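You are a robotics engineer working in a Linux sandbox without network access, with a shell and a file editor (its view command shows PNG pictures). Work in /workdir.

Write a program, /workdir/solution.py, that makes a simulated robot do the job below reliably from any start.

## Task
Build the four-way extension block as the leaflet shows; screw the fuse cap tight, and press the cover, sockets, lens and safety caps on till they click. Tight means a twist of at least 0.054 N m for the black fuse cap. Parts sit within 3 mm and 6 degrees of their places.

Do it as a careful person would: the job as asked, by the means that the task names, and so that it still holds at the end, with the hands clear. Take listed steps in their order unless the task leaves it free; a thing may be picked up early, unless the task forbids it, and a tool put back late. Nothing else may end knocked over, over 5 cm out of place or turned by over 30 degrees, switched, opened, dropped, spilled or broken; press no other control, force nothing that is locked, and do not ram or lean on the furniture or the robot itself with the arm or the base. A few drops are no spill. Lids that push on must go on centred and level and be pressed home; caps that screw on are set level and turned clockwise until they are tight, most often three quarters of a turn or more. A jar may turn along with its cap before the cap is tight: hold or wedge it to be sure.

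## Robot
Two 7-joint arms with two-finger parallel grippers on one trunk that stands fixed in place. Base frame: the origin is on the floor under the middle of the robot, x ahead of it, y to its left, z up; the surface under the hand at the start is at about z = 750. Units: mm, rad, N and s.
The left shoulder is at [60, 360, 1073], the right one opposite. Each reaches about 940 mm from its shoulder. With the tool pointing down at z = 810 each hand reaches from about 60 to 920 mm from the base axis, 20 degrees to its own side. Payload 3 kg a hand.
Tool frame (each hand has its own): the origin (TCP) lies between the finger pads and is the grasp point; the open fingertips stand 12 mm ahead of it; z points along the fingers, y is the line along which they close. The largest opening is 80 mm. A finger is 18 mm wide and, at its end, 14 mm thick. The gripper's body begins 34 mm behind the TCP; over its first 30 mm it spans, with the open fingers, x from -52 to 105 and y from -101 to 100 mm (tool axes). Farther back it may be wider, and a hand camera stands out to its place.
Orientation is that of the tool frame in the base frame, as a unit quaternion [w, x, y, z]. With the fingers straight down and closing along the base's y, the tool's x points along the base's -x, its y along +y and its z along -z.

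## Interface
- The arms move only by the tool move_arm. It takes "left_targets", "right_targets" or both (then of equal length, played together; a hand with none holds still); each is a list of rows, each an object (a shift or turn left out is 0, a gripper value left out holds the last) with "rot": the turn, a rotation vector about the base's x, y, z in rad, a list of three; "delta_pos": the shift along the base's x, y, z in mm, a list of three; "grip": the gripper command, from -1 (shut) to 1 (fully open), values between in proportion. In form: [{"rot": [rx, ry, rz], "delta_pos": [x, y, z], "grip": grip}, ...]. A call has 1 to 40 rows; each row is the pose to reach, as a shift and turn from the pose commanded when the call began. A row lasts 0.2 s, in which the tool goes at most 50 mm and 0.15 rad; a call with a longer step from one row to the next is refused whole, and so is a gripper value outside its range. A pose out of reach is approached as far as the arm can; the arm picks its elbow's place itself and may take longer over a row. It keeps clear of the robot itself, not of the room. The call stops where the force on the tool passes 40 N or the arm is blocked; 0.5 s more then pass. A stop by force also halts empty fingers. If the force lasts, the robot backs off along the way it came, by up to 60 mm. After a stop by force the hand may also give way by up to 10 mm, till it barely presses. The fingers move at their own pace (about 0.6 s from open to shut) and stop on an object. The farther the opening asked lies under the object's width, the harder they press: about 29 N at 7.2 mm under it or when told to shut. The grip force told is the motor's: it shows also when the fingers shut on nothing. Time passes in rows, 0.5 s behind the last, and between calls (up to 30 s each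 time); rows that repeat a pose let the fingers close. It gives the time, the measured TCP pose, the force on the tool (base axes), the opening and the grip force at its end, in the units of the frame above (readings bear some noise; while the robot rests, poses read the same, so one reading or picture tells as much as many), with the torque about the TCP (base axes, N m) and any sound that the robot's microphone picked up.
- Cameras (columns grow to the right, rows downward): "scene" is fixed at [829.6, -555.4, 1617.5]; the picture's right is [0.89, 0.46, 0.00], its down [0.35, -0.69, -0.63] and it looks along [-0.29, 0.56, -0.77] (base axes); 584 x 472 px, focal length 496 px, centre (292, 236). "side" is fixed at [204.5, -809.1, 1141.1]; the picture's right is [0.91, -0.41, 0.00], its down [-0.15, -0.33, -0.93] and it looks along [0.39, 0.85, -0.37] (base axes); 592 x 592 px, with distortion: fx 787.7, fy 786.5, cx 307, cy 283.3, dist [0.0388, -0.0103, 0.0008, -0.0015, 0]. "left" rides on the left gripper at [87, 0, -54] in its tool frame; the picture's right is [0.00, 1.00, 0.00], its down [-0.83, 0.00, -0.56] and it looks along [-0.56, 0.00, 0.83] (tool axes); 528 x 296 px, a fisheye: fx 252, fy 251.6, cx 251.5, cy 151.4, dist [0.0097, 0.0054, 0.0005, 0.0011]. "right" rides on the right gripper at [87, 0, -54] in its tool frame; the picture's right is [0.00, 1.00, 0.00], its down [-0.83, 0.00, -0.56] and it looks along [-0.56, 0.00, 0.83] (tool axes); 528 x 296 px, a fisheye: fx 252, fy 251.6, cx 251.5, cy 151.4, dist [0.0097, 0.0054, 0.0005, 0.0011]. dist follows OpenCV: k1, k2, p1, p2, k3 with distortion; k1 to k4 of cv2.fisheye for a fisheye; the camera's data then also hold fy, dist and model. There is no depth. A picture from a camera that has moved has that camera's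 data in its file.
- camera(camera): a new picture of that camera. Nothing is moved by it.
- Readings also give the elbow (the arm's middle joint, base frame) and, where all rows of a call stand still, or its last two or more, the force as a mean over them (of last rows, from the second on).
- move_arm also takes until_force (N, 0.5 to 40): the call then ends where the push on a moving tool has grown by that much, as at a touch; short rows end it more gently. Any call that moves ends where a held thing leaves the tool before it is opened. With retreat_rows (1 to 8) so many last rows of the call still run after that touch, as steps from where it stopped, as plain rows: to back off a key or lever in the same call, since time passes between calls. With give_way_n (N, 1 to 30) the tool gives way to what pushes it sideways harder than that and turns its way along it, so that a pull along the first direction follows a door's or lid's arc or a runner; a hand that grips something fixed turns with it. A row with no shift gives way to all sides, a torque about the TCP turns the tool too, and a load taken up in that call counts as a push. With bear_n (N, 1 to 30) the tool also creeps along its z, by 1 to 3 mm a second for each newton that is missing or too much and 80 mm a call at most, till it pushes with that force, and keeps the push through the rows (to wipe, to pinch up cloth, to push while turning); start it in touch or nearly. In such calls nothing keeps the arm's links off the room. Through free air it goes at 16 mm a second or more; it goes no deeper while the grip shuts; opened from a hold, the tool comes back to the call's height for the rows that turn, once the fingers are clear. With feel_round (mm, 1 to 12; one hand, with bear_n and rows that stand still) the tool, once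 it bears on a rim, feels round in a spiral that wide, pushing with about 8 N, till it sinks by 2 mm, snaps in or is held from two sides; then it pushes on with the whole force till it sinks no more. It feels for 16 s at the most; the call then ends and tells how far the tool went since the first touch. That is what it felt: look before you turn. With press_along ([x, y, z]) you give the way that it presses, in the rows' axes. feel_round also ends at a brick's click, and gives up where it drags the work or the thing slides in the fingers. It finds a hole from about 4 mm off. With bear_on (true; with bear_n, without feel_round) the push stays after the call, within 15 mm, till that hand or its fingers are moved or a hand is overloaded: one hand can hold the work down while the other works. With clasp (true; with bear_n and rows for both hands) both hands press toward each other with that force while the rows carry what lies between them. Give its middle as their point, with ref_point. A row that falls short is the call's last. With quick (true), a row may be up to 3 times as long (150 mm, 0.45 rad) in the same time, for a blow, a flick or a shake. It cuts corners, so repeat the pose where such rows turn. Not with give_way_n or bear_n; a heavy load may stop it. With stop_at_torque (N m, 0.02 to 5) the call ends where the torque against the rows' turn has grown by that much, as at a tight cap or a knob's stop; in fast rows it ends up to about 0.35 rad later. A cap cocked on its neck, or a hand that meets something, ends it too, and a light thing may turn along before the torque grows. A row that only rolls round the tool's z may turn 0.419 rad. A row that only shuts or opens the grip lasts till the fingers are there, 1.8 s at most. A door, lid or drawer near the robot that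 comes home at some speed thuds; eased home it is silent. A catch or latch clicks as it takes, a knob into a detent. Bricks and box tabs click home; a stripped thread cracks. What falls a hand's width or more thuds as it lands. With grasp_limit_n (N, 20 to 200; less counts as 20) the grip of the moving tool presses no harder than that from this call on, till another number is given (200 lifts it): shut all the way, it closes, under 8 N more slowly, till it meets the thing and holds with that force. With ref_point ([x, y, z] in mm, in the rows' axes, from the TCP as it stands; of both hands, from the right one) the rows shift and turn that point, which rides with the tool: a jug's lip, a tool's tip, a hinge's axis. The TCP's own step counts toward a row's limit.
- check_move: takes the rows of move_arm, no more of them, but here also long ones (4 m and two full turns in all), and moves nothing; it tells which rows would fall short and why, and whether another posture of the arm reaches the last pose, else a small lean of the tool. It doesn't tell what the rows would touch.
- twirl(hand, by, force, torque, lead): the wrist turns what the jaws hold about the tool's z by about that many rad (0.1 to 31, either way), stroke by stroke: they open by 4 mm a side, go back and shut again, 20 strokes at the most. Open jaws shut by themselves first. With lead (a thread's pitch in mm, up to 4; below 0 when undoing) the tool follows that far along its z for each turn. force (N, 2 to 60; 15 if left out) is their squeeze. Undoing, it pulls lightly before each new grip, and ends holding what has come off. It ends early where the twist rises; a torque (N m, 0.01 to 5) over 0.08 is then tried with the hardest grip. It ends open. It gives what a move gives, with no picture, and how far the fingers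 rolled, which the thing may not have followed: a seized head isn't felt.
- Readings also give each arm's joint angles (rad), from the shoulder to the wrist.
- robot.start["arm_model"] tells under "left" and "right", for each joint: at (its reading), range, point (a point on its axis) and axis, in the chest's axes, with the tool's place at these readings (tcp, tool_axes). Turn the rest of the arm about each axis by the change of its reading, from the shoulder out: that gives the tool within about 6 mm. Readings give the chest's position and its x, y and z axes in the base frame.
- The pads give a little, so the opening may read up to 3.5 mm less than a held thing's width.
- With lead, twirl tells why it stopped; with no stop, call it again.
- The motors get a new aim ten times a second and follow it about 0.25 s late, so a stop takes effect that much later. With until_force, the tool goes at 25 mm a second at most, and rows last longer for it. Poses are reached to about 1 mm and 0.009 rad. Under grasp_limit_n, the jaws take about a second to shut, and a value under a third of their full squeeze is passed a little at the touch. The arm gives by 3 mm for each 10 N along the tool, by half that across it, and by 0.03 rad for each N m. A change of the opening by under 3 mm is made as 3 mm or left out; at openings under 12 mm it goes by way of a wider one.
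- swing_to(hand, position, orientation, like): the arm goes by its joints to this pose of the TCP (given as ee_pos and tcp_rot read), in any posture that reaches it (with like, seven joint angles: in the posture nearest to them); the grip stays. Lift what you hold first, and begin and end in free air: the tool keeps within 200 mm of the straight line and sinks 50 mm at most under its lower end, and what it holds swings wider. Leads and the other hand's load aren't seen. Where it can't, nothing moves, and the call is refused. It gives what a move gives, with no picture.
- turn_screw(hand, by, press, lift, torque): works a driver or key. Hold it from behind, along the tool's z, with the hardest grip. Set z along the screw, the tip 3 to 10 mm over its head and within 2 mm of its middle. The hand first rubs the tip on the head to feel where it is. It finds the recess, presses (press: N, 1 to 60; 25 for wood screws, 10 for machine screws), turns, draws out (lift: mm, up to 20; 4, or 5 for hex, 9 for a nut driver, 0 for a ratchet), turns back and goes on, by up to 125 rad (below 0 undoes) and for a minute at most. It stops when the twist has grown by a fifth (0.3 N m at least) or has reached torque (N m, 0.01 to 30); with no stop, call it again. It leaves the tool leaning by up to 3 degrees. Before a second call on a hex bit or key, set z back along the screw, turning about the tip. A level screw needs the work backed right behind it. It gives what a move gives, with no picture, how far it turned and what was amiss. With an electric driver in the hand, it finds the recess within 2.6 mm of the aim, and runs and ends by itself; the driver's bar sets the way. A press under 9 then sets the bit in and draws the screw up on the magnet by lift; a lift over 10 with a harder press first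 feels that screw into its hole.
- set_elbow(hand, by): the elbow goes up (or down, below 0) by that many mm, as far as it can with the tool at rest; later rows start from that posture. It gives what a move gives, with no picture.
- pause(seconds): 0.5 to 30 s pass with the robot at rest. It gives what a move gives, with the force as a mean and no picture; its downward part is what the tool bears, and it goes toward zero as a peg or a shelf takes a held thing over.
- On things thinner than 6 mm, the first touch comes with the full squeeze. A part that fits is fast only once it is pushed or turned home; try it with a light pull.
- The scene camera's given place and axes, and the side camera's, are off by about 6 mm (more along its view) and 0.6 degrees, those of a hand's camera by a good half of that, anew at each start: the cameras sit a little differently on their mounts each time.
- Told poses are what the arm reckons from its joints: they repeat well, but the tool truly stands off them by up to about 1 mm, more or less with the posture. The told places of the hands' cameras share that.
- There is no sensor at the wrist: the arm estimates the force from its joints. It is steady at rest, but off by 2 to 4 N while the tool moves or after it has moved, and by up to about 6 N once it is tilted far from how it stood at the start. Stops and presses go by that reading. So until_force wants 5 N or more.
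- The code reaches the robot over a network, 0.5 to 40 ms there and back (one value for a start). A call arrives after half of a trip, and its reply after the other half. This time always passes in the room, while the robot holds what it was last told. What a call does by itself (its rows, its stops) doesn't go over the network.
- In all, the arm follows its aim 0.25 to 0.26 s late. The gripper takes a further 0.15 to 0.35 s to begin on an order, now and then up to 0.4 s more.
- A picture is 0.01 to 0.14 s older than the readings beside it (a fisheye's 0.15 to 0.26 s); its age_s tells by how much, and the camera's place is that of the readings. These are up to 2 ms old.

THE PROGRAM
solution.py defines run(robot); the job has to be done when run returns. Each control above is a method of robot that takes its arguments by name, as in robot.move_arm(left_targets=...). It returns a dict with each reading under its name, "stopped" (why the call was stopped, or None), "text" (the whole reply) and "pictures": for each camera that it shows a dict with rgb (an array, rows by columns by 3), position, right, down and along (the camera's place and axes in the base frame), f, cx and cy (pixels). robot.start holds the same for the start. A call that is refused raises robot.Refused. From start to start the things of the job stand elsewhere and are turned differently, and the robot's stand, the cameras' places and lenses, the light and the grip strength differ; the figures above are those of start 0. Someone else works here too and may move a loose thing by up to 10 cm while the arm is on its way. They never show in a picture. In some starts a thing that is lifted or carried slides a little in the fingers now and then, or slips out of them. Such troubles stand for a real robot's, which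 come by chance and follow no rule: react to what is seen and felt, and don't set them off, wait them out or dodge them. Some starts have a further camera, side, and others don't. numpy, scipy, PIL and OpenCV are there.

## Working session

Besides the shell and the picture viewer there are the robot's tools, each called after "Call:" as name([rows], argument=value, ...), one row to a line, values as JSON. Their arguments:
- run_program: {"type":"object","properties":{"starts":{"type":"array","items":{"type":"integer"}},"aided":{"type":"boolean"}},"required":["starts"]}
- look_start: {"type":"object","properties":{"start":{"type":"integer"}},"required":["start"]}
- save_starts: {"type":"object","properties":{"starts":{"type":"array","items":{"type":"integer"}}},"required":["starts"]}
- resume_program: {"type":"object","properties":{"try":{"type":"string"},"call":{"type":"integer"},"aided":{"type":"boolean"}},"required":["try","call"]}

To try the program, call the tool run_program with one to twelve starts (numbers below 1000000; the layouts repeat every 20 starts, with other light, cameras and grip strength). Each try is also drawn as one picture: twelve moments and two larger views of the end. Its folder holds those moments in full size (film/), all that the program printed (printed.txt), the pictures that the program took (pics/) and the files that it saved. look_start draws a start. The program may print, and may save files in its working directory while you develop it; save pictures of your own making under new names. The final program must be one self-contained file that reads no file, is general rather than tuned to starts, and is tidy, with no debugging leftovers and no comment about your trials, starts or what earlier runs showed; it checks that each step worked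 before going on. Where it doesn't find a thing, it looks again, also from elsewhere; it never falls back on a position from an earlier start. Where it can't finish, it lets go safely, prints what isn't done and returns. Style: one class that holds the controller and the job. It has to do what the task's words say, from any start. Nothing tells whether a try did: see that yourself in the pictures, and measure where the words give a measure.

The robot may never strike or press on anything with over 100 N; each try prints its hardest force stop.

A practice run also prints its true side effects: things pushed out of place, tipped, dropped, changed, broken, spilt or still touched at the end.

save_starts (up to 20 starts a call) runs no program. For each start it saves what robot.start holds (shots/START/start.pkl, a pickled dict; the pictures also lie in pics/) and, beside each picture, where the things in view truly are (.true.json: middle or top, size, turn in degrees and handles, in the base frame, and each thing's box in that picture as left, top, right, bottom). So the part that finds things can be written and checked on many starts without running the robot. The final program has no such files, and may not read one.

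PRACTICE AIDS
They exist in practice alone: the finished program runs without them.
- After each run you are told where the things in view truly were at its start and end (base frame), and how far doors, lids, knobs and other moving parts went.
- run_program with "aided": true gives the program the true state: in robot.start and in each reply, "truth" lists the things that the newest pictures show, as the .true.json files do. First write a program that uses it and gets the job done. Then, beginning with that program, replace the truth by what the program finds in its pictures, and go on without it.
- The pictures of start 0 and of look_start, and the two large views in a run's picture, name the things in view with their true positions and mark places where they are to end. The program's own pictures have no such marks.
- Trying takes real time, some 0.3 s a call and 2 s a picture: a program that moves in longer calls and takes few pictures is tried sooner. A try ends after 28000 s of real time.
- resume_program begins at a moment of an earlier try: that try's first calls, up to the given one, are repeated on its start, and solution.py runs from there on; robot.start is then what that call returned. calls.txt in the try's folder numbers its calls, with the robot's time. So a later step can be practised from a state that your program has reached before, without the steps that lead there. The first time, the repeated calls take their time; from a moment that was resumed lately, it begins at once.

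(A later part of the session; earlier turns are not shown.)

```bash
cd /workdir; grep -v "~" runs/013_start65/log.txt | sed -n '/===== cover/,$p' | head -12 | cut -c1-200; sed -n '/===== cover/,$p' runs/013_start65/log.txt | head -14 | grep "~" | cut -c1-200;  for s in 61 66 70 68; do echo == $s; grep -v "~" runs/013_start$s/log.txt | sed -n '/===== lens/,/===== socket/p' | grep -v "pinch/\|insert/rub" | head -$((s==68?60:22)) | cut -c1-170; done
```

```text
[232] ===== cover 5 cpu 86
[236]  confirm True 0.66 0.66 (689.0 -0.6 762.7|-0.0 0.0 0.1)
[240]  settle 0.89>0.90 (689.5 -1.2 761.6|-0.0 0.0 -0.1)
[240]  TAKE FAILED 0.94
[248]  confirm True 0.66 0.67 (689.6 0.9 762.7|0.0 0.0 0.3)
[248]  TAKE FAILED 0.04
[256]  confirm True 0.66 0.66 (689.2 -0.5 762.7|0.0 0.0 0.1)
[260]  settle 0.88>0.89 (689.5 -1.2 761.7|-0.0 0.0 -0.1)
[260]  TAKE FAILED 0.94
[268]  confirm True 0.67 0.67 (689.8 0.9 762.7|0.0 0.0 0.3)
[268]  TAKE FAILED 0.04
[276]  confirm True 0.64 0.65 (689.0 -0.5 762.7|-0.0 0.0 0.1)
[233]     ~ look_from/travel l t338 (687.8 0.3 832.4) F (-1.8 -0.1 -1.3) op 79.9 E217  
[234]     ~ travel/swing l t339 (688.6 0.2 832.6) F (-0.2 0.4 -1.0) op 79.9 E193  
[237]     ~ look_from/travel l t346 (688.8 -0.0 823.9) F (-1.2 0.9 1.3) op 72.2 E211  
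[238]     ~ travel/swing l t347 (689.2 0.2 823.3) F (-1.5 1.2 -0.5) op 72.2 E188  
[241]     ~ park/travel l t351 (689.0 -0.0 854.2) F (-1.3 0.4 -1.2) op 72.2 E193  
[242]     ~ park/swing l t354 (359.9 370.4 1023.3) F (0.1 1.0 -0.5) op 72.2 E359  
[243]     ~ look_from/travel r t358 (572.4 -132.3 900.0) F (0.8 0.3 -0.2) op 79.9 E-307  
[244]     ~ travel/swing r t359 (572.2 -132.9 900.1) F (0.5 1.1 0.2) op 79.9 E-289  
[245]     ~ look_from/travel r t360 (688.9 -1.1 831.2) F (-0.1 0.5 -0.2) op 79.9 E-220  
[246]     ~ travel/swing r t361 (688.9 -1.3 831.7) F (-1.1 0.7 0.1) op 79.9 E-194  
== 61
[313] ===== lens 8 cpu 91
[319]  confirm True 0.53 0.53 (751.0 -174.7 768.6|0.0 -0.0 -0.0)
[322]  settle 0.51>0.53 (750.9 -174.6 768.5|0.0 0.0 105.0)
[322]  pinch right final cost 0.9 w13 s0.59 (750.5 -174.7 789.1|1.8 -6.8 15.0) -> (630.1 192.4 808.2|6.1 -3.5 60.1) T-err(0.5 0.3 0.4) yaw -0 Ttilt 0
[333]  held 0.42<<0.59 (-3.9 -0.0 3.1|-0.0 -0.0 0.0) T-err(2.5 4.4 -1.6) yaw -0 Ttilt 0
[333]  block 0.71>0.73 (630.4 99.3 762.8|0.0 0.0 -0.1) T-err(0.4 -0.7 1.2) yaw -0 Ttilt 0
[337]  held 0.56>0.58 (-0.0 -0.0 0.0|-0.0 -0.0 0.0) T-err(2.6 4.2 -2.1) yaw -0 Ttilt 0
[337]  block 0.67>0.67 (630.5 100.0 762.6|-0.0 0.0 -0.1) T-err(0.5 -0.0 1.0) yaw -0 Ttilt 0
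[337]  seat (628.3 188.2 811.0)
[338]    mount/insert r t558 (628.5 187.7 819.7) F (-0.2 -1.3 0.1) op 11.2 E-124  
[339]    insert/lower r t560 (628.9 188.9 814.1) F (0.9 -1.5 1.6) op 11.2 E-124 touch 
[340]    press/lower r t564 (630.6 193.8 810.5) F (2.7 5.7 19.8) op 12.0 E-122  
[361]    mount/release r t587 (626.8 185.6 813.2) F (3.6 1.7 1.7) op 12.0 E-124  
[362]    release/set_opening r t589 (626.5 186.8 812.8) F (0.6 3.7 1.1) op 19.6 E-124  
[365]  block 0.40>0.49 (632.6 99.4 763.2|-0.0 -0.0 0.5) T-err(1.6 0.4 -2.5) yaw 1 Ttilt 8
[365]  inspect 0.00>0.00 NONE T-err(-29.9 28.4 -2.5) yaw 6 Ttilt 81
[365]  MOUNT FAILED
[368] spot lens 0.30 (734.4 78.1 762.6|0.0 -0.0 -0.0)
[376]  confirm False 0.25 0.26 (734.4 78.1 762.6|0.0 -0.0 -0.0)
[380] spot lens 0.26 (735.9 76.2 762.6|0.0 -0.0 0.0)
[380]  TAKE FAILED 0.26
[384]  confirm False 0.26 0.26 (735.9 76.2 762.6|0.0 -0.0 0.0)
== 66
[353] ===== lens 8 cpu 99
[359]  confirm True 0.32 0.47 (750.3 -275.4 768.3|0.0 0.0 -0.0)
[362]  settle 0.54>0.54 (750.1 -275.4 768.4|-0.0 0.0 -90.0)
[362]  pinch right final cost 0.6 w13 s0.60 (750.0 -275.6 787.9|0.0 0.0 -0.0) -> (629.9 92.0 806.8|-0.0 -0.0 60.1) T-err(0.0 -0.6 0.3) yaw -0 Ttilt 0
[373]  held 0.59>0.60 (0.1 0.0 0.0|-0.0 -0.0 0.0) T-err(0.1 -0.3 0.2) yaw 0 Ttilt 0
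[373]  block 0.73>0.75 (630.5 -0.1 762.0|0.0 0.0 -0.0) T-err(0.5 -0.1 0.3) yaw -0 Ttilt 0
[377]  held 0.46>0.55 (0.1 0.0 0.0|-0.0 -0.0 -0.0) T-err(0.5 0.4 0.4) yaw -0 Ttilt 0
[377]  block 0.70>0.89 (630.7 0.1 761.8|-0.0 -0.0 -0.0) T-err(0.7 0.1 0.2) yaw -0 Ttilt 0
[377]  seat (630.6 91.7 805.9)
[378]    mount/insert r t622 (630.5 91.4 815.3) F (-1.0 -1.3 -0.5) op 11.2 E-153  
[379]    insert/lower r t624 (630.8 91.7 807.3) F (0.4 -0.8 0.6) op 11.2 E-151 touch 
[380]    press/lower r t628 (630.6 91.9 805.3) F (-0.5 -2.7 3.0) op 11.6 E-151 touch 
[401]    mount/release r t652 (629.4 90.8 805.2) F (-0.6 -3.2 2.7) op 11.6 E-153  
[402]    release/set_opening r t653 (629.3 90.9 805.3) F (0.3 -1.5 -0.8) op 19.6 E-153  ['heard: snap']
[405]  block 0.73>0.75 (630.3 -0.6 761.8|-0.0 0.0 0.3) T-err(0.3 -0.6 0.2) yaw 0 Ttilt 0
[405]  inspect 0.45>0.53 (-0.3 -0.1 -0.0|0.0 -0.0 -0.0) misfit 0.3 T-err(0.9 1.0 0.2) yaw 0 Ttilt 0
[405] ===== socket 9 cpu 102
== 70
[318] ===== lens 8 cpu 97
[324]  confirm True 0.16 0.53 (700.9 -325.3 768.5|0.0 -0.0 0.0)
[327]  settle 0.55>0.57 (700.8 -325.5 768.6|-0.0 0.0 90.0)
[327]  pinch right final cost 0.6 w13 s0.61 (700.7 -326.0 788.1|-0.0 0.0 -0.0) -> (580.4 41.8 807.0|-0.0 -0.0 59.9) T-err(0.7 -1.0 0.5) yaw -0 Ttilt 0
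[338]  held 0.55>0.55 (0.0 0.1 -0.0|-0.0 -0.0 -0.0) T-err(0.8 -0.4 0.8) yaw -0 Ttilt 0
[338]  block 0.75>0.76 (580.5 -50.9 762.4|0.0 0.0 -0.3) T-err(0.5 -0.9 0.8) yaw -0 Ttilt 0
[342]  held 0.52>0.56 (0.1 -0.1 0.0|0.0 0.0 -0.0) T-err(0.6 0.1 1.3) yaw -1 Ttilt 0
[342]  block 0.73>0.74 (580.8 -51.0 762.5|-0.0 -0.0 -0.3) T-err(0.8 -1.0 0.8) yaw -0 Ttilt 0
[342]  seat (581.1 40.9 806.8)
[343]    mount/insert r t567 (581.6 41.3 816.0) F (1.3 -1.3 1.7) op 11.6 E-173  
[344]    insert/lower r t570 (581.6 41.3 807.5) F (0.2 -1.4 -0.1) op 11.6 E-171 touch 
[345]    press/lower r t574 (581.3 41.6 806.0) F (0.3 -0.2 5.2) op 11.7 E-172 touch 
[366]    mount/release r t597 (580.1 40.6 806.0) F (3.5 3.9 3.4) op 11.7 E-173  
[367]    release/set_opening r t598 (579.9 40.0 805.8) F (0.2 1.4 4.0) op 19.5 E-173  
[370]  block 0.77>0.78 (580.9 -51.0 762.3|-0.0 -0.0 -0.1) T-err(0.9 0.0 0.6) yaw -0 Ttilt 0
[370]  inspect 0.46>0.49 (1.1 1.8 0.1|-0.0 0.0 -0.0) misfit 2.1 T-err(-0.6 -0.2 -0.6) yaw 3 Ttilt 0
[373]    prod/lower r t606 (581.1 40.9 818.5) F (0.6 -0.8 4.0) op 0.0 E-173 touch 
[374]    press/lower r t610 (581.7 41.2 817.3) F (0.9 -1.2 8.0) op 0.0 E-173 touch ['heard: snap']
[375] ===== socket 9 cpu 100
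== 68
[356] ===== lens 8 cpu 125
[365]  confirm True 0.29 0.80 (850.6 -126.0 768.5|0.0 -0.0 -0.0)
[369]  settle 0.74>0.75 (850.6 -126.0 768.6|0.0 -0.0 -90.0)
[369]  pinch right RELAY cost 14.4 w13 s0.66 (850.5 -126.1 790.0|0.0 -14.0 180.0) -> (654.7 -10.6 784.0|-7.0 12.1 30.1) T-err(0.5 -1.1 0.5) yaw -0 Ttilt 0
[381]  held 0.01<<0.73 (-0.7 -0.1 3.1|0.0 -0.0 0.0) T-err(1.4 -0.1 -0.4) yaw 4 Ttilt 4
[381]  block 0.03<<0.09 (730.4 149.6 762.3|0.0 -0.0 0.2) T-err(0.4 0.6 0.7) yaw 0 Ttilt 0
[382]    set_down/lower r t655 (654.2 -10.7 786.1) F (0.1 -0.6 1.8) op 10.8 E-157 touch 
[383]    set_down/release r t656 (654.2 -10.7 786.1) F (0.1 -0.5 1.7) op 10.8 E-157  
[384]    release/set_opening r t658 (654.1 -10.6 786.1) F (0.1 -0.3 1.4) op 18.9 E-157  
[393]  confirm False 0.00 0.00 (654.7 -10.6 762.5|0.0 -0.0 -59.9)
[397] spot lens 0.26 (657.8 -107.8 762.5|0.0 -0.0 0.0)
[397]  TAKE FAILED 0.26
[401]  confirm True 0.45 0.45 (658.3 -104.0 762.5|0.0 -0.0 0.0)
[404]  settle 0.30>0.40 (658.2 -104.1 762.5|0.0 0.0 -135.0)
[404]  pinch left final cost 0.7 w13 s0.28 (657.4 -104.4 782.0|-0.0 -0.0 -45.0) -> (730.1 241.6 807.0|0.0 -0.0 -59.9) T-err(-1.6 3.6 2.4) yaw -4 Ttilt 90
[414]  held 0.13>0.15 (0.6 0.6 0.0|-0.0 0.0 -0.0) T-err(-0.4 2.4 0.8) yaw 6 Ttilt 78
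[414]  block 0.77>0.82 (728.8 149.2 763.0|0.0 0.0 -0.2) T-err(-1.2 0.2 1.3) yaw -0 Ttilt 0
[418]  held 0.05<<0.11 (-3.5 0.4 3.4|-0.0 -0.0 -0.0) T-err(1.3 -1.3 -2.6) yaw 7 Ttilt 78
[418]  block 0.80>0.71 (729.7 149.2 762.2|-0.0 0.0 0.1) T-err(-0.3 0.2 0.5) yaw 0 Ttilt 0
[418]  seat (727.3 244.3 809.7)
[419]    mount/insert l t703 (727.4 244.4 819.5) F (1.5 -1.0 0.8) op 13.2 E270  
[420]    insert/lower l t705 (727.7 244.2 810.9) F (0.4 0.7 2.1) op 13.2 E269 touch 
[421]    press/lower l t710 (729.1 243.9 807.5) F (-0.2 1.3 4.8) op 13.2 E270 touch 
[442]    mount/release l t733 (725.0 243.4 807.8) F (5.5 -1.1 4.8) op 11.7 E271  
[443]    release/set_opening l t736 (725.0 243.5 807.8) F (1.2 0.4 1.4) op 19.5 E271  
[446]  block 0.63>0.75 (728.4 149.2 762.8|-0.0 -0.0 0.1) T-err(-0.6 0.2 1.1) yaw 0 Ttilt 0
[446]  inspect 0.36>0.39 (0.0 -0.0 -0.0|0.0 -0.0 0.0) misfit 0.1 T-err(1.1 0.6 -1.6) yaw -5 Ttilt 71
[449]    prod/lower l t744 (728.0 241.5 818.2) F (-0.8 0.3 1.7) op 0.0 E242 touch 
[450]    press/lower l t749 (729.3 241.7 818.0) F (0.0 0.4 3.6) op 0.0 E242 touch 
[451]  MOUNT FAILED
[454]  confirm True 0.32 0.32 (730.4 242.1 787.8|0.0 -0.0 30.1)
[457]  settle 0.00<<0.32 (727.2 242.9 787.2|-16.8 17.9 -163.2)
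[457]  TAKE FAILED 0.33
[491] spot safety cap 0.66 (768.5 -231.5 762.5|0.0 0.0 -3.4)
[491] spot safety cap 0.58 (584.4 -230.5 750.5|0.0 0.0 -63.8)
[491] spot socket 0.79 (685.0 -156.3 762.5|-0.0 0.0 0.2)
[491] spot socket 0.73 (766.8 -81.1 762.5|0.0 0.0 0.2)
[491] spot socket 0.62 (597.3 -8.9 750.5|-0.0 -0.0 169.2)
[491] spot socket 0.60 (766.8 -156.1 762.5|-0.0 0.0 -0.2)
[491] spot lens NONE
[526] spot safety cap 0.72 (768.6 -231.6 762.5|0.0 0.0 -3.2)
[526] spot safety cap 0.57 (584.2 -230.2 750.5|0.0 0.0 117.6)
[526] spot socket 0.80 (685.0 -156.3 762.5|-0.0 0.0 -0.1)
[526] spot socket 0.70 (767.1 -156.0 762.5|0.0 0.0 0.1)
[526] spot socket 0.62 (597.2 -8.9 750.5|-0.0 -0.0 169.1)
[526] spot socket 0.62 (766.8 -81.0 762.5|0.0 0.0 0.0)
[526] spot lens NONE
[560] spot safety cap 0.67 (768.8 -231.7 762.5|-0.0 0.0 -3.3)
[560] spot safety cap 0.58 (584.4 -230.4 750.5|0.0 -0.0 119.4)
[560] spot socket 0.80 (685.3 -156.5 762.5|-0.0 0.0 0.0)
[560] spot socket 0.64 (597.3 -8.9 750.5|0.0 -0.0 169.2)
[560] spot socket 0.63 (766.9 -81.3 762.5|0.0 0.0 0.0)
[560] spot socket 0.59 (767.3 -156.4 762.5|-0.0 0.0 0.2)
[560] spot lens NONE
[594] spot safety cap 0.69 (768.7 -231.4 762.5|-0.0 0.0 -2.2)
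[594] spot safety cap 0.59 (584.4 -230.4 750.5|0.0 -0.0 118.4)
[594] spot socket 0.80 (685.2 -156.2 762.5|-0.0 0.0 0.1)
[594] spot socket 0.67 (767.2 -156.0 762.5|0.0 0.0 0.0)
[594] spot socket 0.65 (766.9 -80.9 762.5|0.0 -0.0 0.0)
[594] spot socket 0.61 (597.0 -8.9 750.5|-0.0 -0.0 169.1)
```

```bash
cd /workdir; python3 dev/ev.py 010 | grep -o "^[0-9]* \|[a-z0-9]*:[^|]*slid@[0-9]*([^)]*)" | tr '\n' ' ' | cut -c1-1500; echo; for s in 62 73; do grep -B5 -A4 "left the" runs/013_start$s/log.txt | cut -c1-250 | sed 's/F ([^)]*) //'; done; grep -m3 "spot inlet\|confirm" runs/013_start65/log.txt
```

```text
40  41  43  switch1:LEANTx4@90,BLOCKEDx4@90,TAKE@95,slid@108(-5.1 -0.4 1.9|-0.0 0.0 0.0) lens8:slid@324(-3.1 -0.2 3.0|0.0 -0.0 0.0) 44  45  47  inlet0:LEANTx43@65,BLOCKEDx34@65,TAKEx5@70,FORCEx2@74,stockx6@107,PINCHx3@107,ERRpinchx2@113(0.3 2.4 0.8),slid@276(1.0 -0.1 7.1|0.0 0.0 -0.0) 48  49  switch1:insp@112,MOUNT@112,stock@138,ERRpinch@144(0.5 -1.6 -2.3),ERRheldx2@151(-0.4 -2.8 -2.4),ERRblock@151(-0.3 -10.1 -0.8),slid@154(-0.6 0.2 2.5|-0.0 -0.0 0.0) socket10:slid@500(-0.6 -0.0 5.5|0.0 0.0 -0.0) 50  51  54  switch1:slid@114(-2.9 -0.2 3.2|0.0 0.0 -0.0) lens8:TAKE@300,slid@317(-2.4 -0.2 2.7|0.0 -0.0 0.0) safetycap13:slid@466(-4.3 -0.1 2.8|0.0 0.0 -0.0) 56  inlet0:slid@77(-0.2 0.0 -1.5|-0.0 0.0 0.0) 

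[149]     ~ pinch/travel l t217 (526.1 355.5 823.3) op 24.6 E313  
[150]     ~ pinch/travel l t218 (526.2 355.3 815.5) op 24.6 E311  
[151]    pinch/lower l t220 (526.0 355.4 793.7) op 24.6 E306  
[152]    pinch/set_opening l t221 (526.0 355.4 793.5) op 15.2 E306  
[153]     ~ pinch/rise l t222 (526.0 355.5 818.5) op 17.2 E312  
[154]    bring/travel l t222 (525.7 355.6 822.6) op 0.0 E313 stopped in row 1 (left hand): the held thing left the tool; the commanded pose is now the measured one 
[156]  MOUNT FAILED
[157]     ~ look_from/travel l t224 (496.1 355.9 912.7) op 79.8 E371  
[159] spot brown rail 0.51 (525.7 304.3 768.5|-0.0 -0.0 0.1)
[160]     ~ look_from/travel l t229 (525.8 353.2 848.1) op 79.8 E326  
--
[429]     ~ pinch/travel r t714 (699.0 -275.0 836.8) op 21.9 E-293  
[430]     ~ pinch/travel r t715 (699.6 -275.3 811.4) op 21.9 E-291  
[431]    pinch/lower r t717 (698.8 -274.8 786.9) op 21.9 E-289  
[432]    pinch/set_opening r t718 (699.0 -274.7 788.0) op 11.5 E-289  
[433]     ~ pinch/rise r t719 (699.0 -275.1 812.7) op 11.5 E-291  
[434]    bring/travel r t720 (685.7 -234.6 844.6) op 0.0 E-283 stopped in row 3 (right hand): the held thing left the tool; the commanded pose is now the measured one ['heard: thud']
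[436]  MOUNT FAILED
[437]     ~ look_from/travel r t723 (655.7 -234.7 912.2) op 79.8 E-290  
[439] spot lens 0.16 (772.0 -231.0 762.5|0.0 -0.0 0.0)
[440]     ~ look_from/travel r t726 (771.9 -231.0 837.5) op 79.8 E-301  
[361]     ~ pinch/travel r t589 (540.2 -164.6 836.3) op 56.8 E-240  
[362]     ~ pinch/travel r t590 (539.6 -164.4 792.5) op 56.8 E-223  
[363]    pinch/lower r t591 (539.1 -164.5 770.3) op 56.8 E-217  
[364]    pinch/set_opening r t593 (539.0 -164.5 770.4) op 47.5 E-217  
[365]     ~ pinch/rise r t594 (538.8 -164.2 795.1) op 47.5 E-222  
[366]    bring/travel r t596 (617.9 -117.5 844.3) op 1.2 E-226 stopped in row 9 (right hand): the held thing left the tool; the commanded pose is now the measured one 
[368]  MOUNT FAILED
[369]     ~ look_from/travel r t600 (587.8 -117.1 912.7) op 79.5 E-239  
[371] spot socket 0.71 (598.6 -127.5 762.7|0.0 0.0 136.2)
[372]     ~ look_from/travel r t605 (634.3 -253.5 837.2) op 79.5 E-267  
--
[461]  pinch right final cost 0.7 w48 s0.80 (717.0 -254.7 781.8|-0.0 0.0 90.0) -> (680.1 72.3 807.2|-0.0 0.0 90.2) T-err(0.0 0.3 0.3) yaw 0 Ttilt 0
[462]     ~ pinch/travel r t725 (716.6 -254.6 836.5) op 56.5 E-300  
[463]     ~ pinch/travel r t726 (717.4 -254.9 804.0) op 56.5 E-293  
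[464]    pinch/lower r t728 (717.2 -254.5 781.7) op 56.5 E-292  
[465]    pinch/set_opening r t729 (717.2 -254.5 781.5) op 47.5 E-292  
[466]    pinch/rise r t731 (716.9 -254.7 806.0) op 37.5 E-294 stopped in row 2 (right hand): the held thing left the tool; the commanded pose is now the measured one 
[467]    bring/travel r t731 (716.8 -254.6 815.0) op 0.0 E-295 stopped in row 1 (right hand): the held thing left the tool; the commanded pose is now the measured one 
[469]  MOUNT FAILED
[470]     ~ look_from/travel r t735 (695.7 -254.5 882.7) op 80.0 E-277  
[471]     ~ look_from/travel r t736 (686.7 -253.8 912.2) op 80.0 E-269  
[473] spot socket 0.71 (712.5 -254.9 762.7|-0.0 -0.0 -178.3)
[88] spot inlet 0.76 (588.1 419.0 762.7|-0.0 -0.0 -141.9)
[92]  confirm True 0.46 0.46 (588.4 419.3 762.7|-0.0 0.0 -141.8)
[122]  confirm True 0.56 0.56 (694.6 274.7 762.7|0.0 0.0 -179.1)
```

```bash
cd /workdir && wc -l src/*.py dev/*.py && cat src/a_geom.py src/b_kit.py
```

```text
   182 src/a_geom.py
   137 src/b_kit.py
   291 src/c_vision.py
   608 src/d_job.py
    51 dev/bench.py
    46 dev/cam.py
    36 dev/e1.py
    28 dev/e2.py
    23 dev/e3.py
     8 dev/ed.py
    20 dev/ev.py
    44 dev/exp_head.py
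    23 dev/exp_mech.py
    37 dev/geo.py
    39 dev/geofit.py
    28 dev/gf.py
    38 dev/lib.py
    31 dev/lib2.py
    29 dev/lib3.py
    12 dev/mont.py
    65 dev/parts0.py
    23 dev/samp.py
     9 dev/sh.py
    17 dev/summ.py
     6 dev/t1.py
    13 dev/t2.py
    18 dev/t3.py
    20 dev/t4.py
    16 dev/t5.py
    19 dev/t6.py
    11 dev/t7.py
     6 dev/t8.py
   121 dev/tail.py
    30 dev/tplan.py
    21 dev/x1.py
    32 dev/x2.py
  2138 total
"""Builds the four-way extension block in the order of its leaflet.

Every part is a small set of convex solids.  The hand cameras find a part by its colour and
measure its pose by fitting the solids' edges to the picture: on the table, in the fingers and
once more in its place.  Poses are 4 x 4 matrices; units are mm, rad, N and s.
"""
import contextlib
import itertools
from types import SimpleNamespace as Record

import cv2
import numpy as np
from scipy.spatial import ConvexHull
from scipy.spatial.transform import Rotation

DEG = np.pi / 180


# ---------------------------------------------------------------------------------- poses

def shift(x=0.0, y=0.0, z=0.0):
    pose = np.eye(4)
    pose[:3, 3] = x, y, z
    return pose


def spin(x=0.0, y=0.0, z=0.0):
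    pose = np.eye(4)
    pose[:3, :3] = cv2.Rodrigues(np.array([x, y, z], float))[0]
    return pose


def inverse(pose):
    return np.linalg.inv(pose)


def carry(pose, points):
    return np.asarray(points, float) @ pose[:3, :3].T + pose[:3, 3]


def nudge(pose, step):
    """The pose shifted by step[:3] and turned by step[3:] about its origin, in the outer axes."""
    moved = spin(*step[3:]) @ pose
    moved[:3, 3] = pose[:3, 3] + step[:3]
    return moved


def step_between(start, end):
    """The step for which nudge(start, step) is end."""
    turn = Rotation.from_matrix(end[:3, :3] @ start[:3, :3].T).as_rotvec()
    return np.r_[end[:3, 3] - start[:3, 3], turn]


def raised(pose, by):
    return shift(z=by) @ pose


def levelled(pose, z):
    return shift(*pose[:2, 3], z) @ spin(z=np.arctan2(pose[1, 0], pose[0, 0]))


def straight(start, end, stride=40.0):
    """Poses from start (left out) to end, in steps that a row can make."""
    step = step_between(start, end)
    count = int(max(length(step[:3]) / stride, length(step[3:]) / 0.14)) + 1
    return [nudge(start, step * (n + 1) / count) for n in range(count)]


def wrapped(angle, around=0.0):
    return (angle - around + np.pi) % (2 * np.pi) - np.pi + around


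def length(vectors):
    return np.linalg.norm(vectors, axis=-1)


def unit(vectors):
    return vectors / np.maximum(length(vectors), 1e-9)[..., None]


def dot(first, second):
    return (first * second).sum(-1)


# --------------------------------------------------------------------------------- shapes

def solid(colour, size, levels, at=(0, 0), radius=0.0):
    """A convex solid over a rounded rectangle; a level is a height or a (height, inset) pair."""
    count = 1 if radius == 0 else 7 if radius > 4.5 else 4
    corners = []
    for level in levels:
        z, inset = level if isinstance(level, tuple) else (level, 0.0)
        bend = max(radius - inset, 0.0)
        for quarter, signs in enumerate(((1, 1), (-1, 1), (-1, -1), (1, -1))):
            middle = np.add(at, np.multiply(signs, np.divide(size, 2) - inset - bend))
            for angle in (quarter + np.linspace(0, 1, count)) * np.pi / 2:
                corners.append([*(middle + bend * np.array([np.cos(angle), np.sin(angle)])), z])
    return Record(colour=colour, hull=ConvexHull(np.array(corners)), round=2 * radius == max(size) and not any(at))


def disc(colour, diameter, levels, at=(0, 0)):
    return solid(colour, (diameter, diameter), levels, at, diameter / 2)


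def inlay(z):
    """The levels of a marking or hole in a face at height z."""
    return z - 1.0, z + 0.02


def shape(*solids, pitch=2.0):
    """Solids with sample points on their edges and faces."""
    edges, faces, planes = [], [], []
    for item in solids:
        hull, colour = item.hull, COLOUR_NAMES.index(item.colour)
        triangles, normals = hull.points[hull.simplices], hull.equations[:, :3]
        planes.append(np.unique(hull.equations.round(5) + 0.0, axis=0))
        for a, k in itertools.product(range(len(triangles)), range(3)):
            b = hull.neighbors[a, k]
            if b < a or normals[a] @ normals[b] > 0.9999:
                continue
            start, end = np.delete(triangles[a], k, axis=0)
            along, span = unit(end - start), length(end - start)
            inward = [np.cross(along, np.cross(triangles[f].mean(0) - start, along)) for f in (a, b)]
            count = max(1, round(span / pitch))
            edges += [np.r_[start + (end - start) * (i + 0.5) / count, along, normals[a], normals[b],
                            unit(inward[0]), unit(inward[1]), span / count / pitch, colour]
                      for i in range(count)]
        sides = triangles[:, 1:] - triangles[:, :1]
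        area = np.cumsum(length(np.cross(sides[:, 0], sides[:, 1])) / 2)
        index = np.arange(max(4, int(area[-1] / (2 * pitch) ** 2))) + 0.5
        which = np.searchsorted(area, index / len(index) * area[-1])
        mix = index[:, None] * [0.7549, 0.5698] % 1
        mix = np.where(mix.sum(1, keepdims=True) > 1, 1 - mix, mix)
        points = triangles[which, 0] + (mix[:, :, None] * sides[which]).sum(1)
        faces.append(np.c_[points, normals[which], np.full(len(index), colour)])
    edges, faces = np.array(edges), np.vstack(faces)
    body = Record(points=edges[:, :3], tangents=edges[:, 3:6], normals=edges[:, 6:12].reshape(-1, 2, 3),
                  inward=edges[:, 12:18].reshape(-1, 2, 3), weights=edges[:, 18],
                  colours=edges[:, 19].astype(int), planes=np.vstack(planes),
                  starts=np.cumsum([0] + [len(p) for p in planes[:-1]]),
                  corners=np.vstack([s.hull.points[s.hull.vertices] for s in solids]))
    body.low, body.high = body.corners.min(0), body.corners.max(0)
    body.span = body.high - body.low
    body.round = all(item.round for item in solids)
    body.faces = faces[gap_to(body, faces[:, :3] + 0.01 * faces[:, 3:6]) > 0]
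    return body


def gap_to(body, points):
    """How far points (in the body's frame) lie outside the body, at least; below 0 inside it."""
    heights = points @ body.planes[:, :3].T + body.planes[:, 3]
    return np.maximum.reduceat(heights, body.starts, axis=1).min(1)


def collide(first, second):
    """Whether two bodies, each given as (body, pose), cut into each other."""
    for (body, pose), (other, other_pose) in ((first, second), (second, first)):
        points = carry(inverse(pose) @ other_pose, other.points)
        points = points[((points > body.low) & (points < body.high)).all(1)]
        if len(points) and gap_to(body, points).min() < 0:
            return True
    return False


def misfit(body, pose, other_pose):
    """How far the body's corners lie apart at two poses, at most."""
    return length(carry(pose, body.corners) - carry(other_pose, body.corners)).max()


def hidden(body, pose, points):
    """Which points the body hides from an eye at the origin."""
    back = inverse(pose)
    near = carry(back, points - 0.35 * unit(points))
    height = near @ body.planes[:, :3].T + body.planes[:, 3] + 0.03
    rate = (back[:3, 3] - near) @ body.planes[:, :3].T
    rate[np.abs(rate) < 1e-9] = 1e-9
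    crossing = -height / rate
    enter = np.maximum.reduceat(np.where(rate < 0, crossing, 0), body.starts, axis=1)
    leave = np.minimum.reduceat(np.where(rate > 0, crossing, 1), body.starts, axis=1)
    return (np.maximum(enter, 0) < np.minimum(leave, 1)).any(1)


# ------------------------------------------------------------------------------------ kit
# A part's frame has its origin under its middle, z up and y along the block, toward the inlet.

# A colour runs between two hues (log red/green, log blue/green), with some slack and a range of brightness.
COLOURS = {"white": ((-0.01, -0.04), (0.03, -0.08), 0.07, (40, 400)),
           "grey": ((-0.05, 0.01), (-0.03, 0.05), 0.05, (25, 145)),
           "black": ((-0.13, -0.08), (0.08, -0.07), 0.12, (0, 52)),
           "hole": ((-0.05, 0.02), (0.02, -0.05), 0.15, (0, 50)),
           "red": ((0.6, -0.09), (1.35, -0.36), 0.2, (12, 140)),
           "orange": ((0.46, -0.7), (0.57, -1.5), 0.09, (25, 170)),
           "yellow": ((0.14, -0.7), (0.22, -1.6), 0.07, (25, 220)),
           "wood": ((0.2, -0.3), (0.28, -0.43), 0.08, (12, 110)),
           "brass": ((0.13, -0.55), (0.27, -0.95), 0.15, (15, 250)),
           "brown": ((0.33, -0.31), (0.43, -0.42), 0.08, (10, 90)),
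           "green": ((-0.45, -0.42), (-1.03, -0.78), 0.18, (12, 140)),
           "blue": ((-0.3, 0.35), (-0.68, 0.64), 0.18, (15, 160)),
           "steel": ((-0.08, -0.08), (0.03, -0.03), 0.08, (35, 240)),
           "sand": ((0.04, -0.15), (0.12, -0.22), 0.07, (35, 160)),
           "mat": ((-0.23, -0.08), (-0.19, -0.08), 0.045, (35, 140)),
           "window": None}
MAT_RGB = (70, 90, 82)
COLOUR_NAMES = list(COLOURS)
WINDOWS = (-128, -28, -78, 22)
TABLE_Z = 750
BOARD_THICKNESS = 12
DOWN = np.diag([-1.0, 1.0, -1.0, 1.0])
MOUNT = shift(86.5, 0, -53.5) @ spin(y=-np.arctan2(87, 128)) @ spin(z=np.pi / 2)


def base_shape():
    solids = [solid("white", (58, 330), (0, 3), radius=7.5), solid("white", (44, 2.5), (0, 15.8), (0, -163.75)),
              solid("white", (32.1, 26.1), (2, 11.8), (0, 120)), solid("window", (28.5, 22.5), inlay(11.8), (0, 120)),
              solid("white", (33.8, 2), (2, 11.6), (0, 141.4)),
              disc("black", 14.3, (2, 32.7), (0, 64)), disc("hole", 8.6, inlay(32.7), (0, 64))]
    for side in (1, -1):
        solids += [solid("white", (2.5, 316), (0, 15.8), (side * 27.75, 0)),
                   solid("white", (7.4, 2.5), (0, 15.8), (side * 18.3, 163.75)),
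                   solid("white", (2.2, 21), (2, 11.6), (side * 15.8, 152)),
                   solid("white", (44, 3), (2, 10.8), (0, side * 97.15 - 53))]
        solids += [solid("white", (5.4, 4), (2, 11.3), (x, side * 88.25 - 53)) for x in (7.5, -7.5)]
    return shape(*solids, pitch=3)


def cover_shape():
    return shape(solid("white", (58, 330), (0, 15), radius=7.5), solid("window", (27.2, 21.1), inlay(15), (0, 120)),
                 disc("window", 7.6, inlay(15), (0, 92)), disc("window", 15.7, inlay(15), (0, 64)),
                 *[solid("window", (43, 37), inlay(15), (0, y)) for y in WINDOWS], pitch=3)


def mark(colour, point, size, hole=False):
    """What gives a part away in a picture: a blob of a colour, or a hole in that colour."""
    return Record(colour=colour, point=np.array(point, float), size=size, hole=hole)


def grips(across, width, floor, at=(0, 0), cost=0.0, sideways=()):
    """Ways to pinch a part across its x or y with the fingertips no lower than floor: the tool's
    pose in the part's frame at several tilts and, to free the part only, shifted sideways."""
    return [Record(frame=shift(*at, floor) @ spin(z=(across == "x") * np.pi / 2 + flip)
                   @ shift(side, 0, 12 * np.cos(tilt) + 9.5 * abs(np.sin(tilt))) @ spin(y=tilt) @ DOWN,
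                   width=width, central=side == 0, cost=cost + abs(side) / 10 + (tilt / 0.35) ** 2 * (1 + (tilt < 0)))
            for flip in (0, np.pi) for side in (0, *sideways) for tilt in np.arange(-21, 43, 7) * DEG]


def stance(body, sign, rest=np.eye(4)):
    """A way in which a loose part shows: its shape, its mark and its pose over the ground."""
    return Record(body=body, mark=sign, rest=rest)


def part(name, body, sign, pinches, turns, travel, slack=1.5, perch=None, clicks=False, housed=()):
    """A kind of part.  It looks the same at so many turns about z, sinks by travel into its place (less
    slack under a light push), and may wait in a holder: perch above the mat, or in the stances housed."""
    stances = [*housed, *[stance(body, sign, shift(z=z)) for z in (perch, 0) if z is not None]]
    return Record(name=name, body=body, turns=turns, travel=travel, slack=slack, clicks=clicks, stances=stances,
                  grips=sorted(pinches, key=lambda grip: grip.cost))


def rail(colour, y):
    body = shape(solid(colour, (9.5, 15.7), (0, 19.3), (0, y)), solid("brass", (6, 190), (0, 3)),
                 *[solid("brass", (4.1, 8.2), (2, 11.5), (0, clip)) for clip in (-75, -25, 25, 75)])
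    return part(colour + " rail", body, mark(colour, (0, y, 14), 14), grips("y", 16, 12.5, (0, y)),
                turns=1 if y else 2, travel=9, perch=6)


ROUND = 24
FUSE_SOLIDS = disc("steel", 6.2, (0, 6.5)), disc("sand", 5.7, (6.5, 25.5)), disc("steel", 6.2, (25.5, 32))
BASE = part("base", base_shape(), mark("black", (0, 64, 22), 17), [], turns=1, travel=0)
INLET = part("inlet", shape(solid("black", (28, 20), (0, 22.6)), solid("window", (20.6, 2), (5, 17.2), (0, 9.02)),
                            *[disc("brass", 3.2, (21, 23.4), (x, -5)) for x in (-8, 0, 8)], pitch=1.5),
             mark("black", (0, 0, 3), 26), grips("x", 28, 14.3) + grips("y", 20, 11, cost=0.5), turns=1, travel=13, slack=2)
SWITCH = part("switch", shape(solid("black", (25.2, 18.3), (0, 30)),
                              solid("red", (19.9, 14), (30, (34, 0.25)), radius=2), pitch=1.5),
              mark("red", (0, 0, 33), 18), grips("x", 26, 16) + grips("y", 20, 24, cost=1.5), turns=2, travel=9, slack=3)
BROWN, GREEN, BLUE = rail("brown", 50), rail("green", 0), rail("blue", -50)
COVER = part("cover", cover_shape(), mark("white", (0, 64, 15), 16, hole=True),
             grips("x", 58, 3) + grips("y", 13, 9, (0, -3), cost=1), turns=1, travel=9, slack=2.5, clicks=True)
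FUSE = part("fuse", shape(*FUSE_SOLIDS, pitch=1), mark("sand", (0, 0, 20), 8), grips("y", 6, 22), ROUND, travel=19, slack=5,
            housed=[stance(shape(*FUSE_SOLIDS, disc("wood", 17, (0, 13)), pitch=1.5), mark("wood", (0, 0, 8), 17))])
FUSE_CAP = part("fuse cap", shape(disc("black", 20.4, ((0, 0.7), 3, 13.5, (17, 0.7))), pitch=1.5), mark("black", (0, 0, 6), 21),
                grips("y", 21, 5), ROUND, travel=13, slack=8.5)
LENS = part("lens", shape(disc("orange", 5.4, ((0, 0.5), 2, 6)),
                          disc("orange", 12.7, (5.6, 12.8, (16, 1.1), (17.8, 2.9))), pitch=1),
            mark("orange", (0, 0, 13), 13), grips("x", 13, 7.5), ROUND, travel=6, slack=3.5, perch=6, clicks=True)
SOCKET = part("socket", shape(solid("grey", (40.6, 34.6), ((0, 0.4), 1, 6.5)),
                              solid("grey", (47.9, 41.9), ((5.9, 0.7), 6.6, 13.4, (14, 0.6)), radius=4),
                              disc("window", 37.8, (13, 14.005)),
                              *[disc("hole", 5.8, inlay(14), (x, 0)) for x in (-9.5, 9.5)], pitch=1.5),
              mark("grey", (9.5, 0, 14), 6, hole=True),
              grips("x", 48, 7.5, sideways=(-13, -7, 7, 13)) + grips("y", 42, 7.5, sideways=(-16, -8, 8, 16)),
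              turns=2, travel=6, slack=3.5, clicks=True)
SAFETY_CAP = part("safety cap", shape(disc("yellow", 33, (9.6, 12.3)),
                                      solid("yellow", (24, 11.8), (12, 21.3, (22.3, 0.9)), radius=1.5),
                                      *[disc("yellow", 4.2, ((0, 0.6), 2, 10), (x, 0)) for x in (-9.5, 9.5)], pitch=1.5),
                  mark("yellow", (0, 0, 15), 30), grips("y", 11.5, 15), turns=2, travel=10, slack=6, perch=3, clicks=True)

LEAFLET = [(INLET, shift(0, 153, 3)), (SWITCH, shift(0, 120, 3)),
           (BROWN, shift(-15, -53, 3)), (GREEN, shift(0, -53, 3)), (BLUE, shift(15, -53, 3)),
           (COVER, shift(0, 0, 16)), (FUSE, shift(0, 64, 14)), (FUSE_CAP, shift(0, 64, 33.3)), (LENS, shift(0, 92, 25)),
           *[(SOCKET, shift(0, y, 25)) for y in WINDOWS], *[(SAFETY_CAP, shift(0, y, 29)) for y in (-78, -128)]]

FINGER = shape(solid("black", (20, 16), (-9, 11), (0, 7)), solid("white", (23, 24), (-45, -7), (0, 16)), pitch=5)
FINGER_ROOM = shape(solid("black", (20, 18), (-9, 12), (0, 9.5)), solid("white", (24, 30), (-45, -9), (0, 17)))
OPEN_PADS = shape(*[solid("black", (18.95, 8.86), (-5.2, 8.9), (0, y)) for y in (-44.43, 44.43)], pitch=1)
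OPEN_PADS.weights *= np.abs(OPEN_PADS.points[:, 1]) > 42
PALM = shape(solid("white", (72, 210), (-110, -29)), solid("black", (30, 50), (-100, -44), (-42, 0)),
             solid("black", (56, 42), (-105, -41), (97, 0)), disc("white", 110, (-260, -105)), pitch=5)
BOARD = shape(solid("mat", (335, 900), (-BOARD_THICKNESS, 0), (57.5, 0)), solid("wood", (82, 354), (0, 6)), pitch=6)
# Out of bounds for the hand: the table, and the room beside and behind the board.
SURROUNDINGS = shape(solid("white", (1200, 1400), (-100, -BOARD_THICKNESS)),
                     solid("white", (500, 800), (-BOARD_THICKNESS, (250, 150)), (495, 0)),
                     *[solid("white", (1200, 200), (-BOARD_THICKNESS, 500), (0, y)) for y in (-660, 660)], pitch=40)


def hand_bodies(tool, width):
    """The room that the hand needs to close on a width, or to let go of it, as (body, pose)."""
    return [(PALM, tool), *[(FINGER_ROOM, tool @ spin(z=turn) @ shift(y=width / 2)) for turn in (0, np.pi)]]
```

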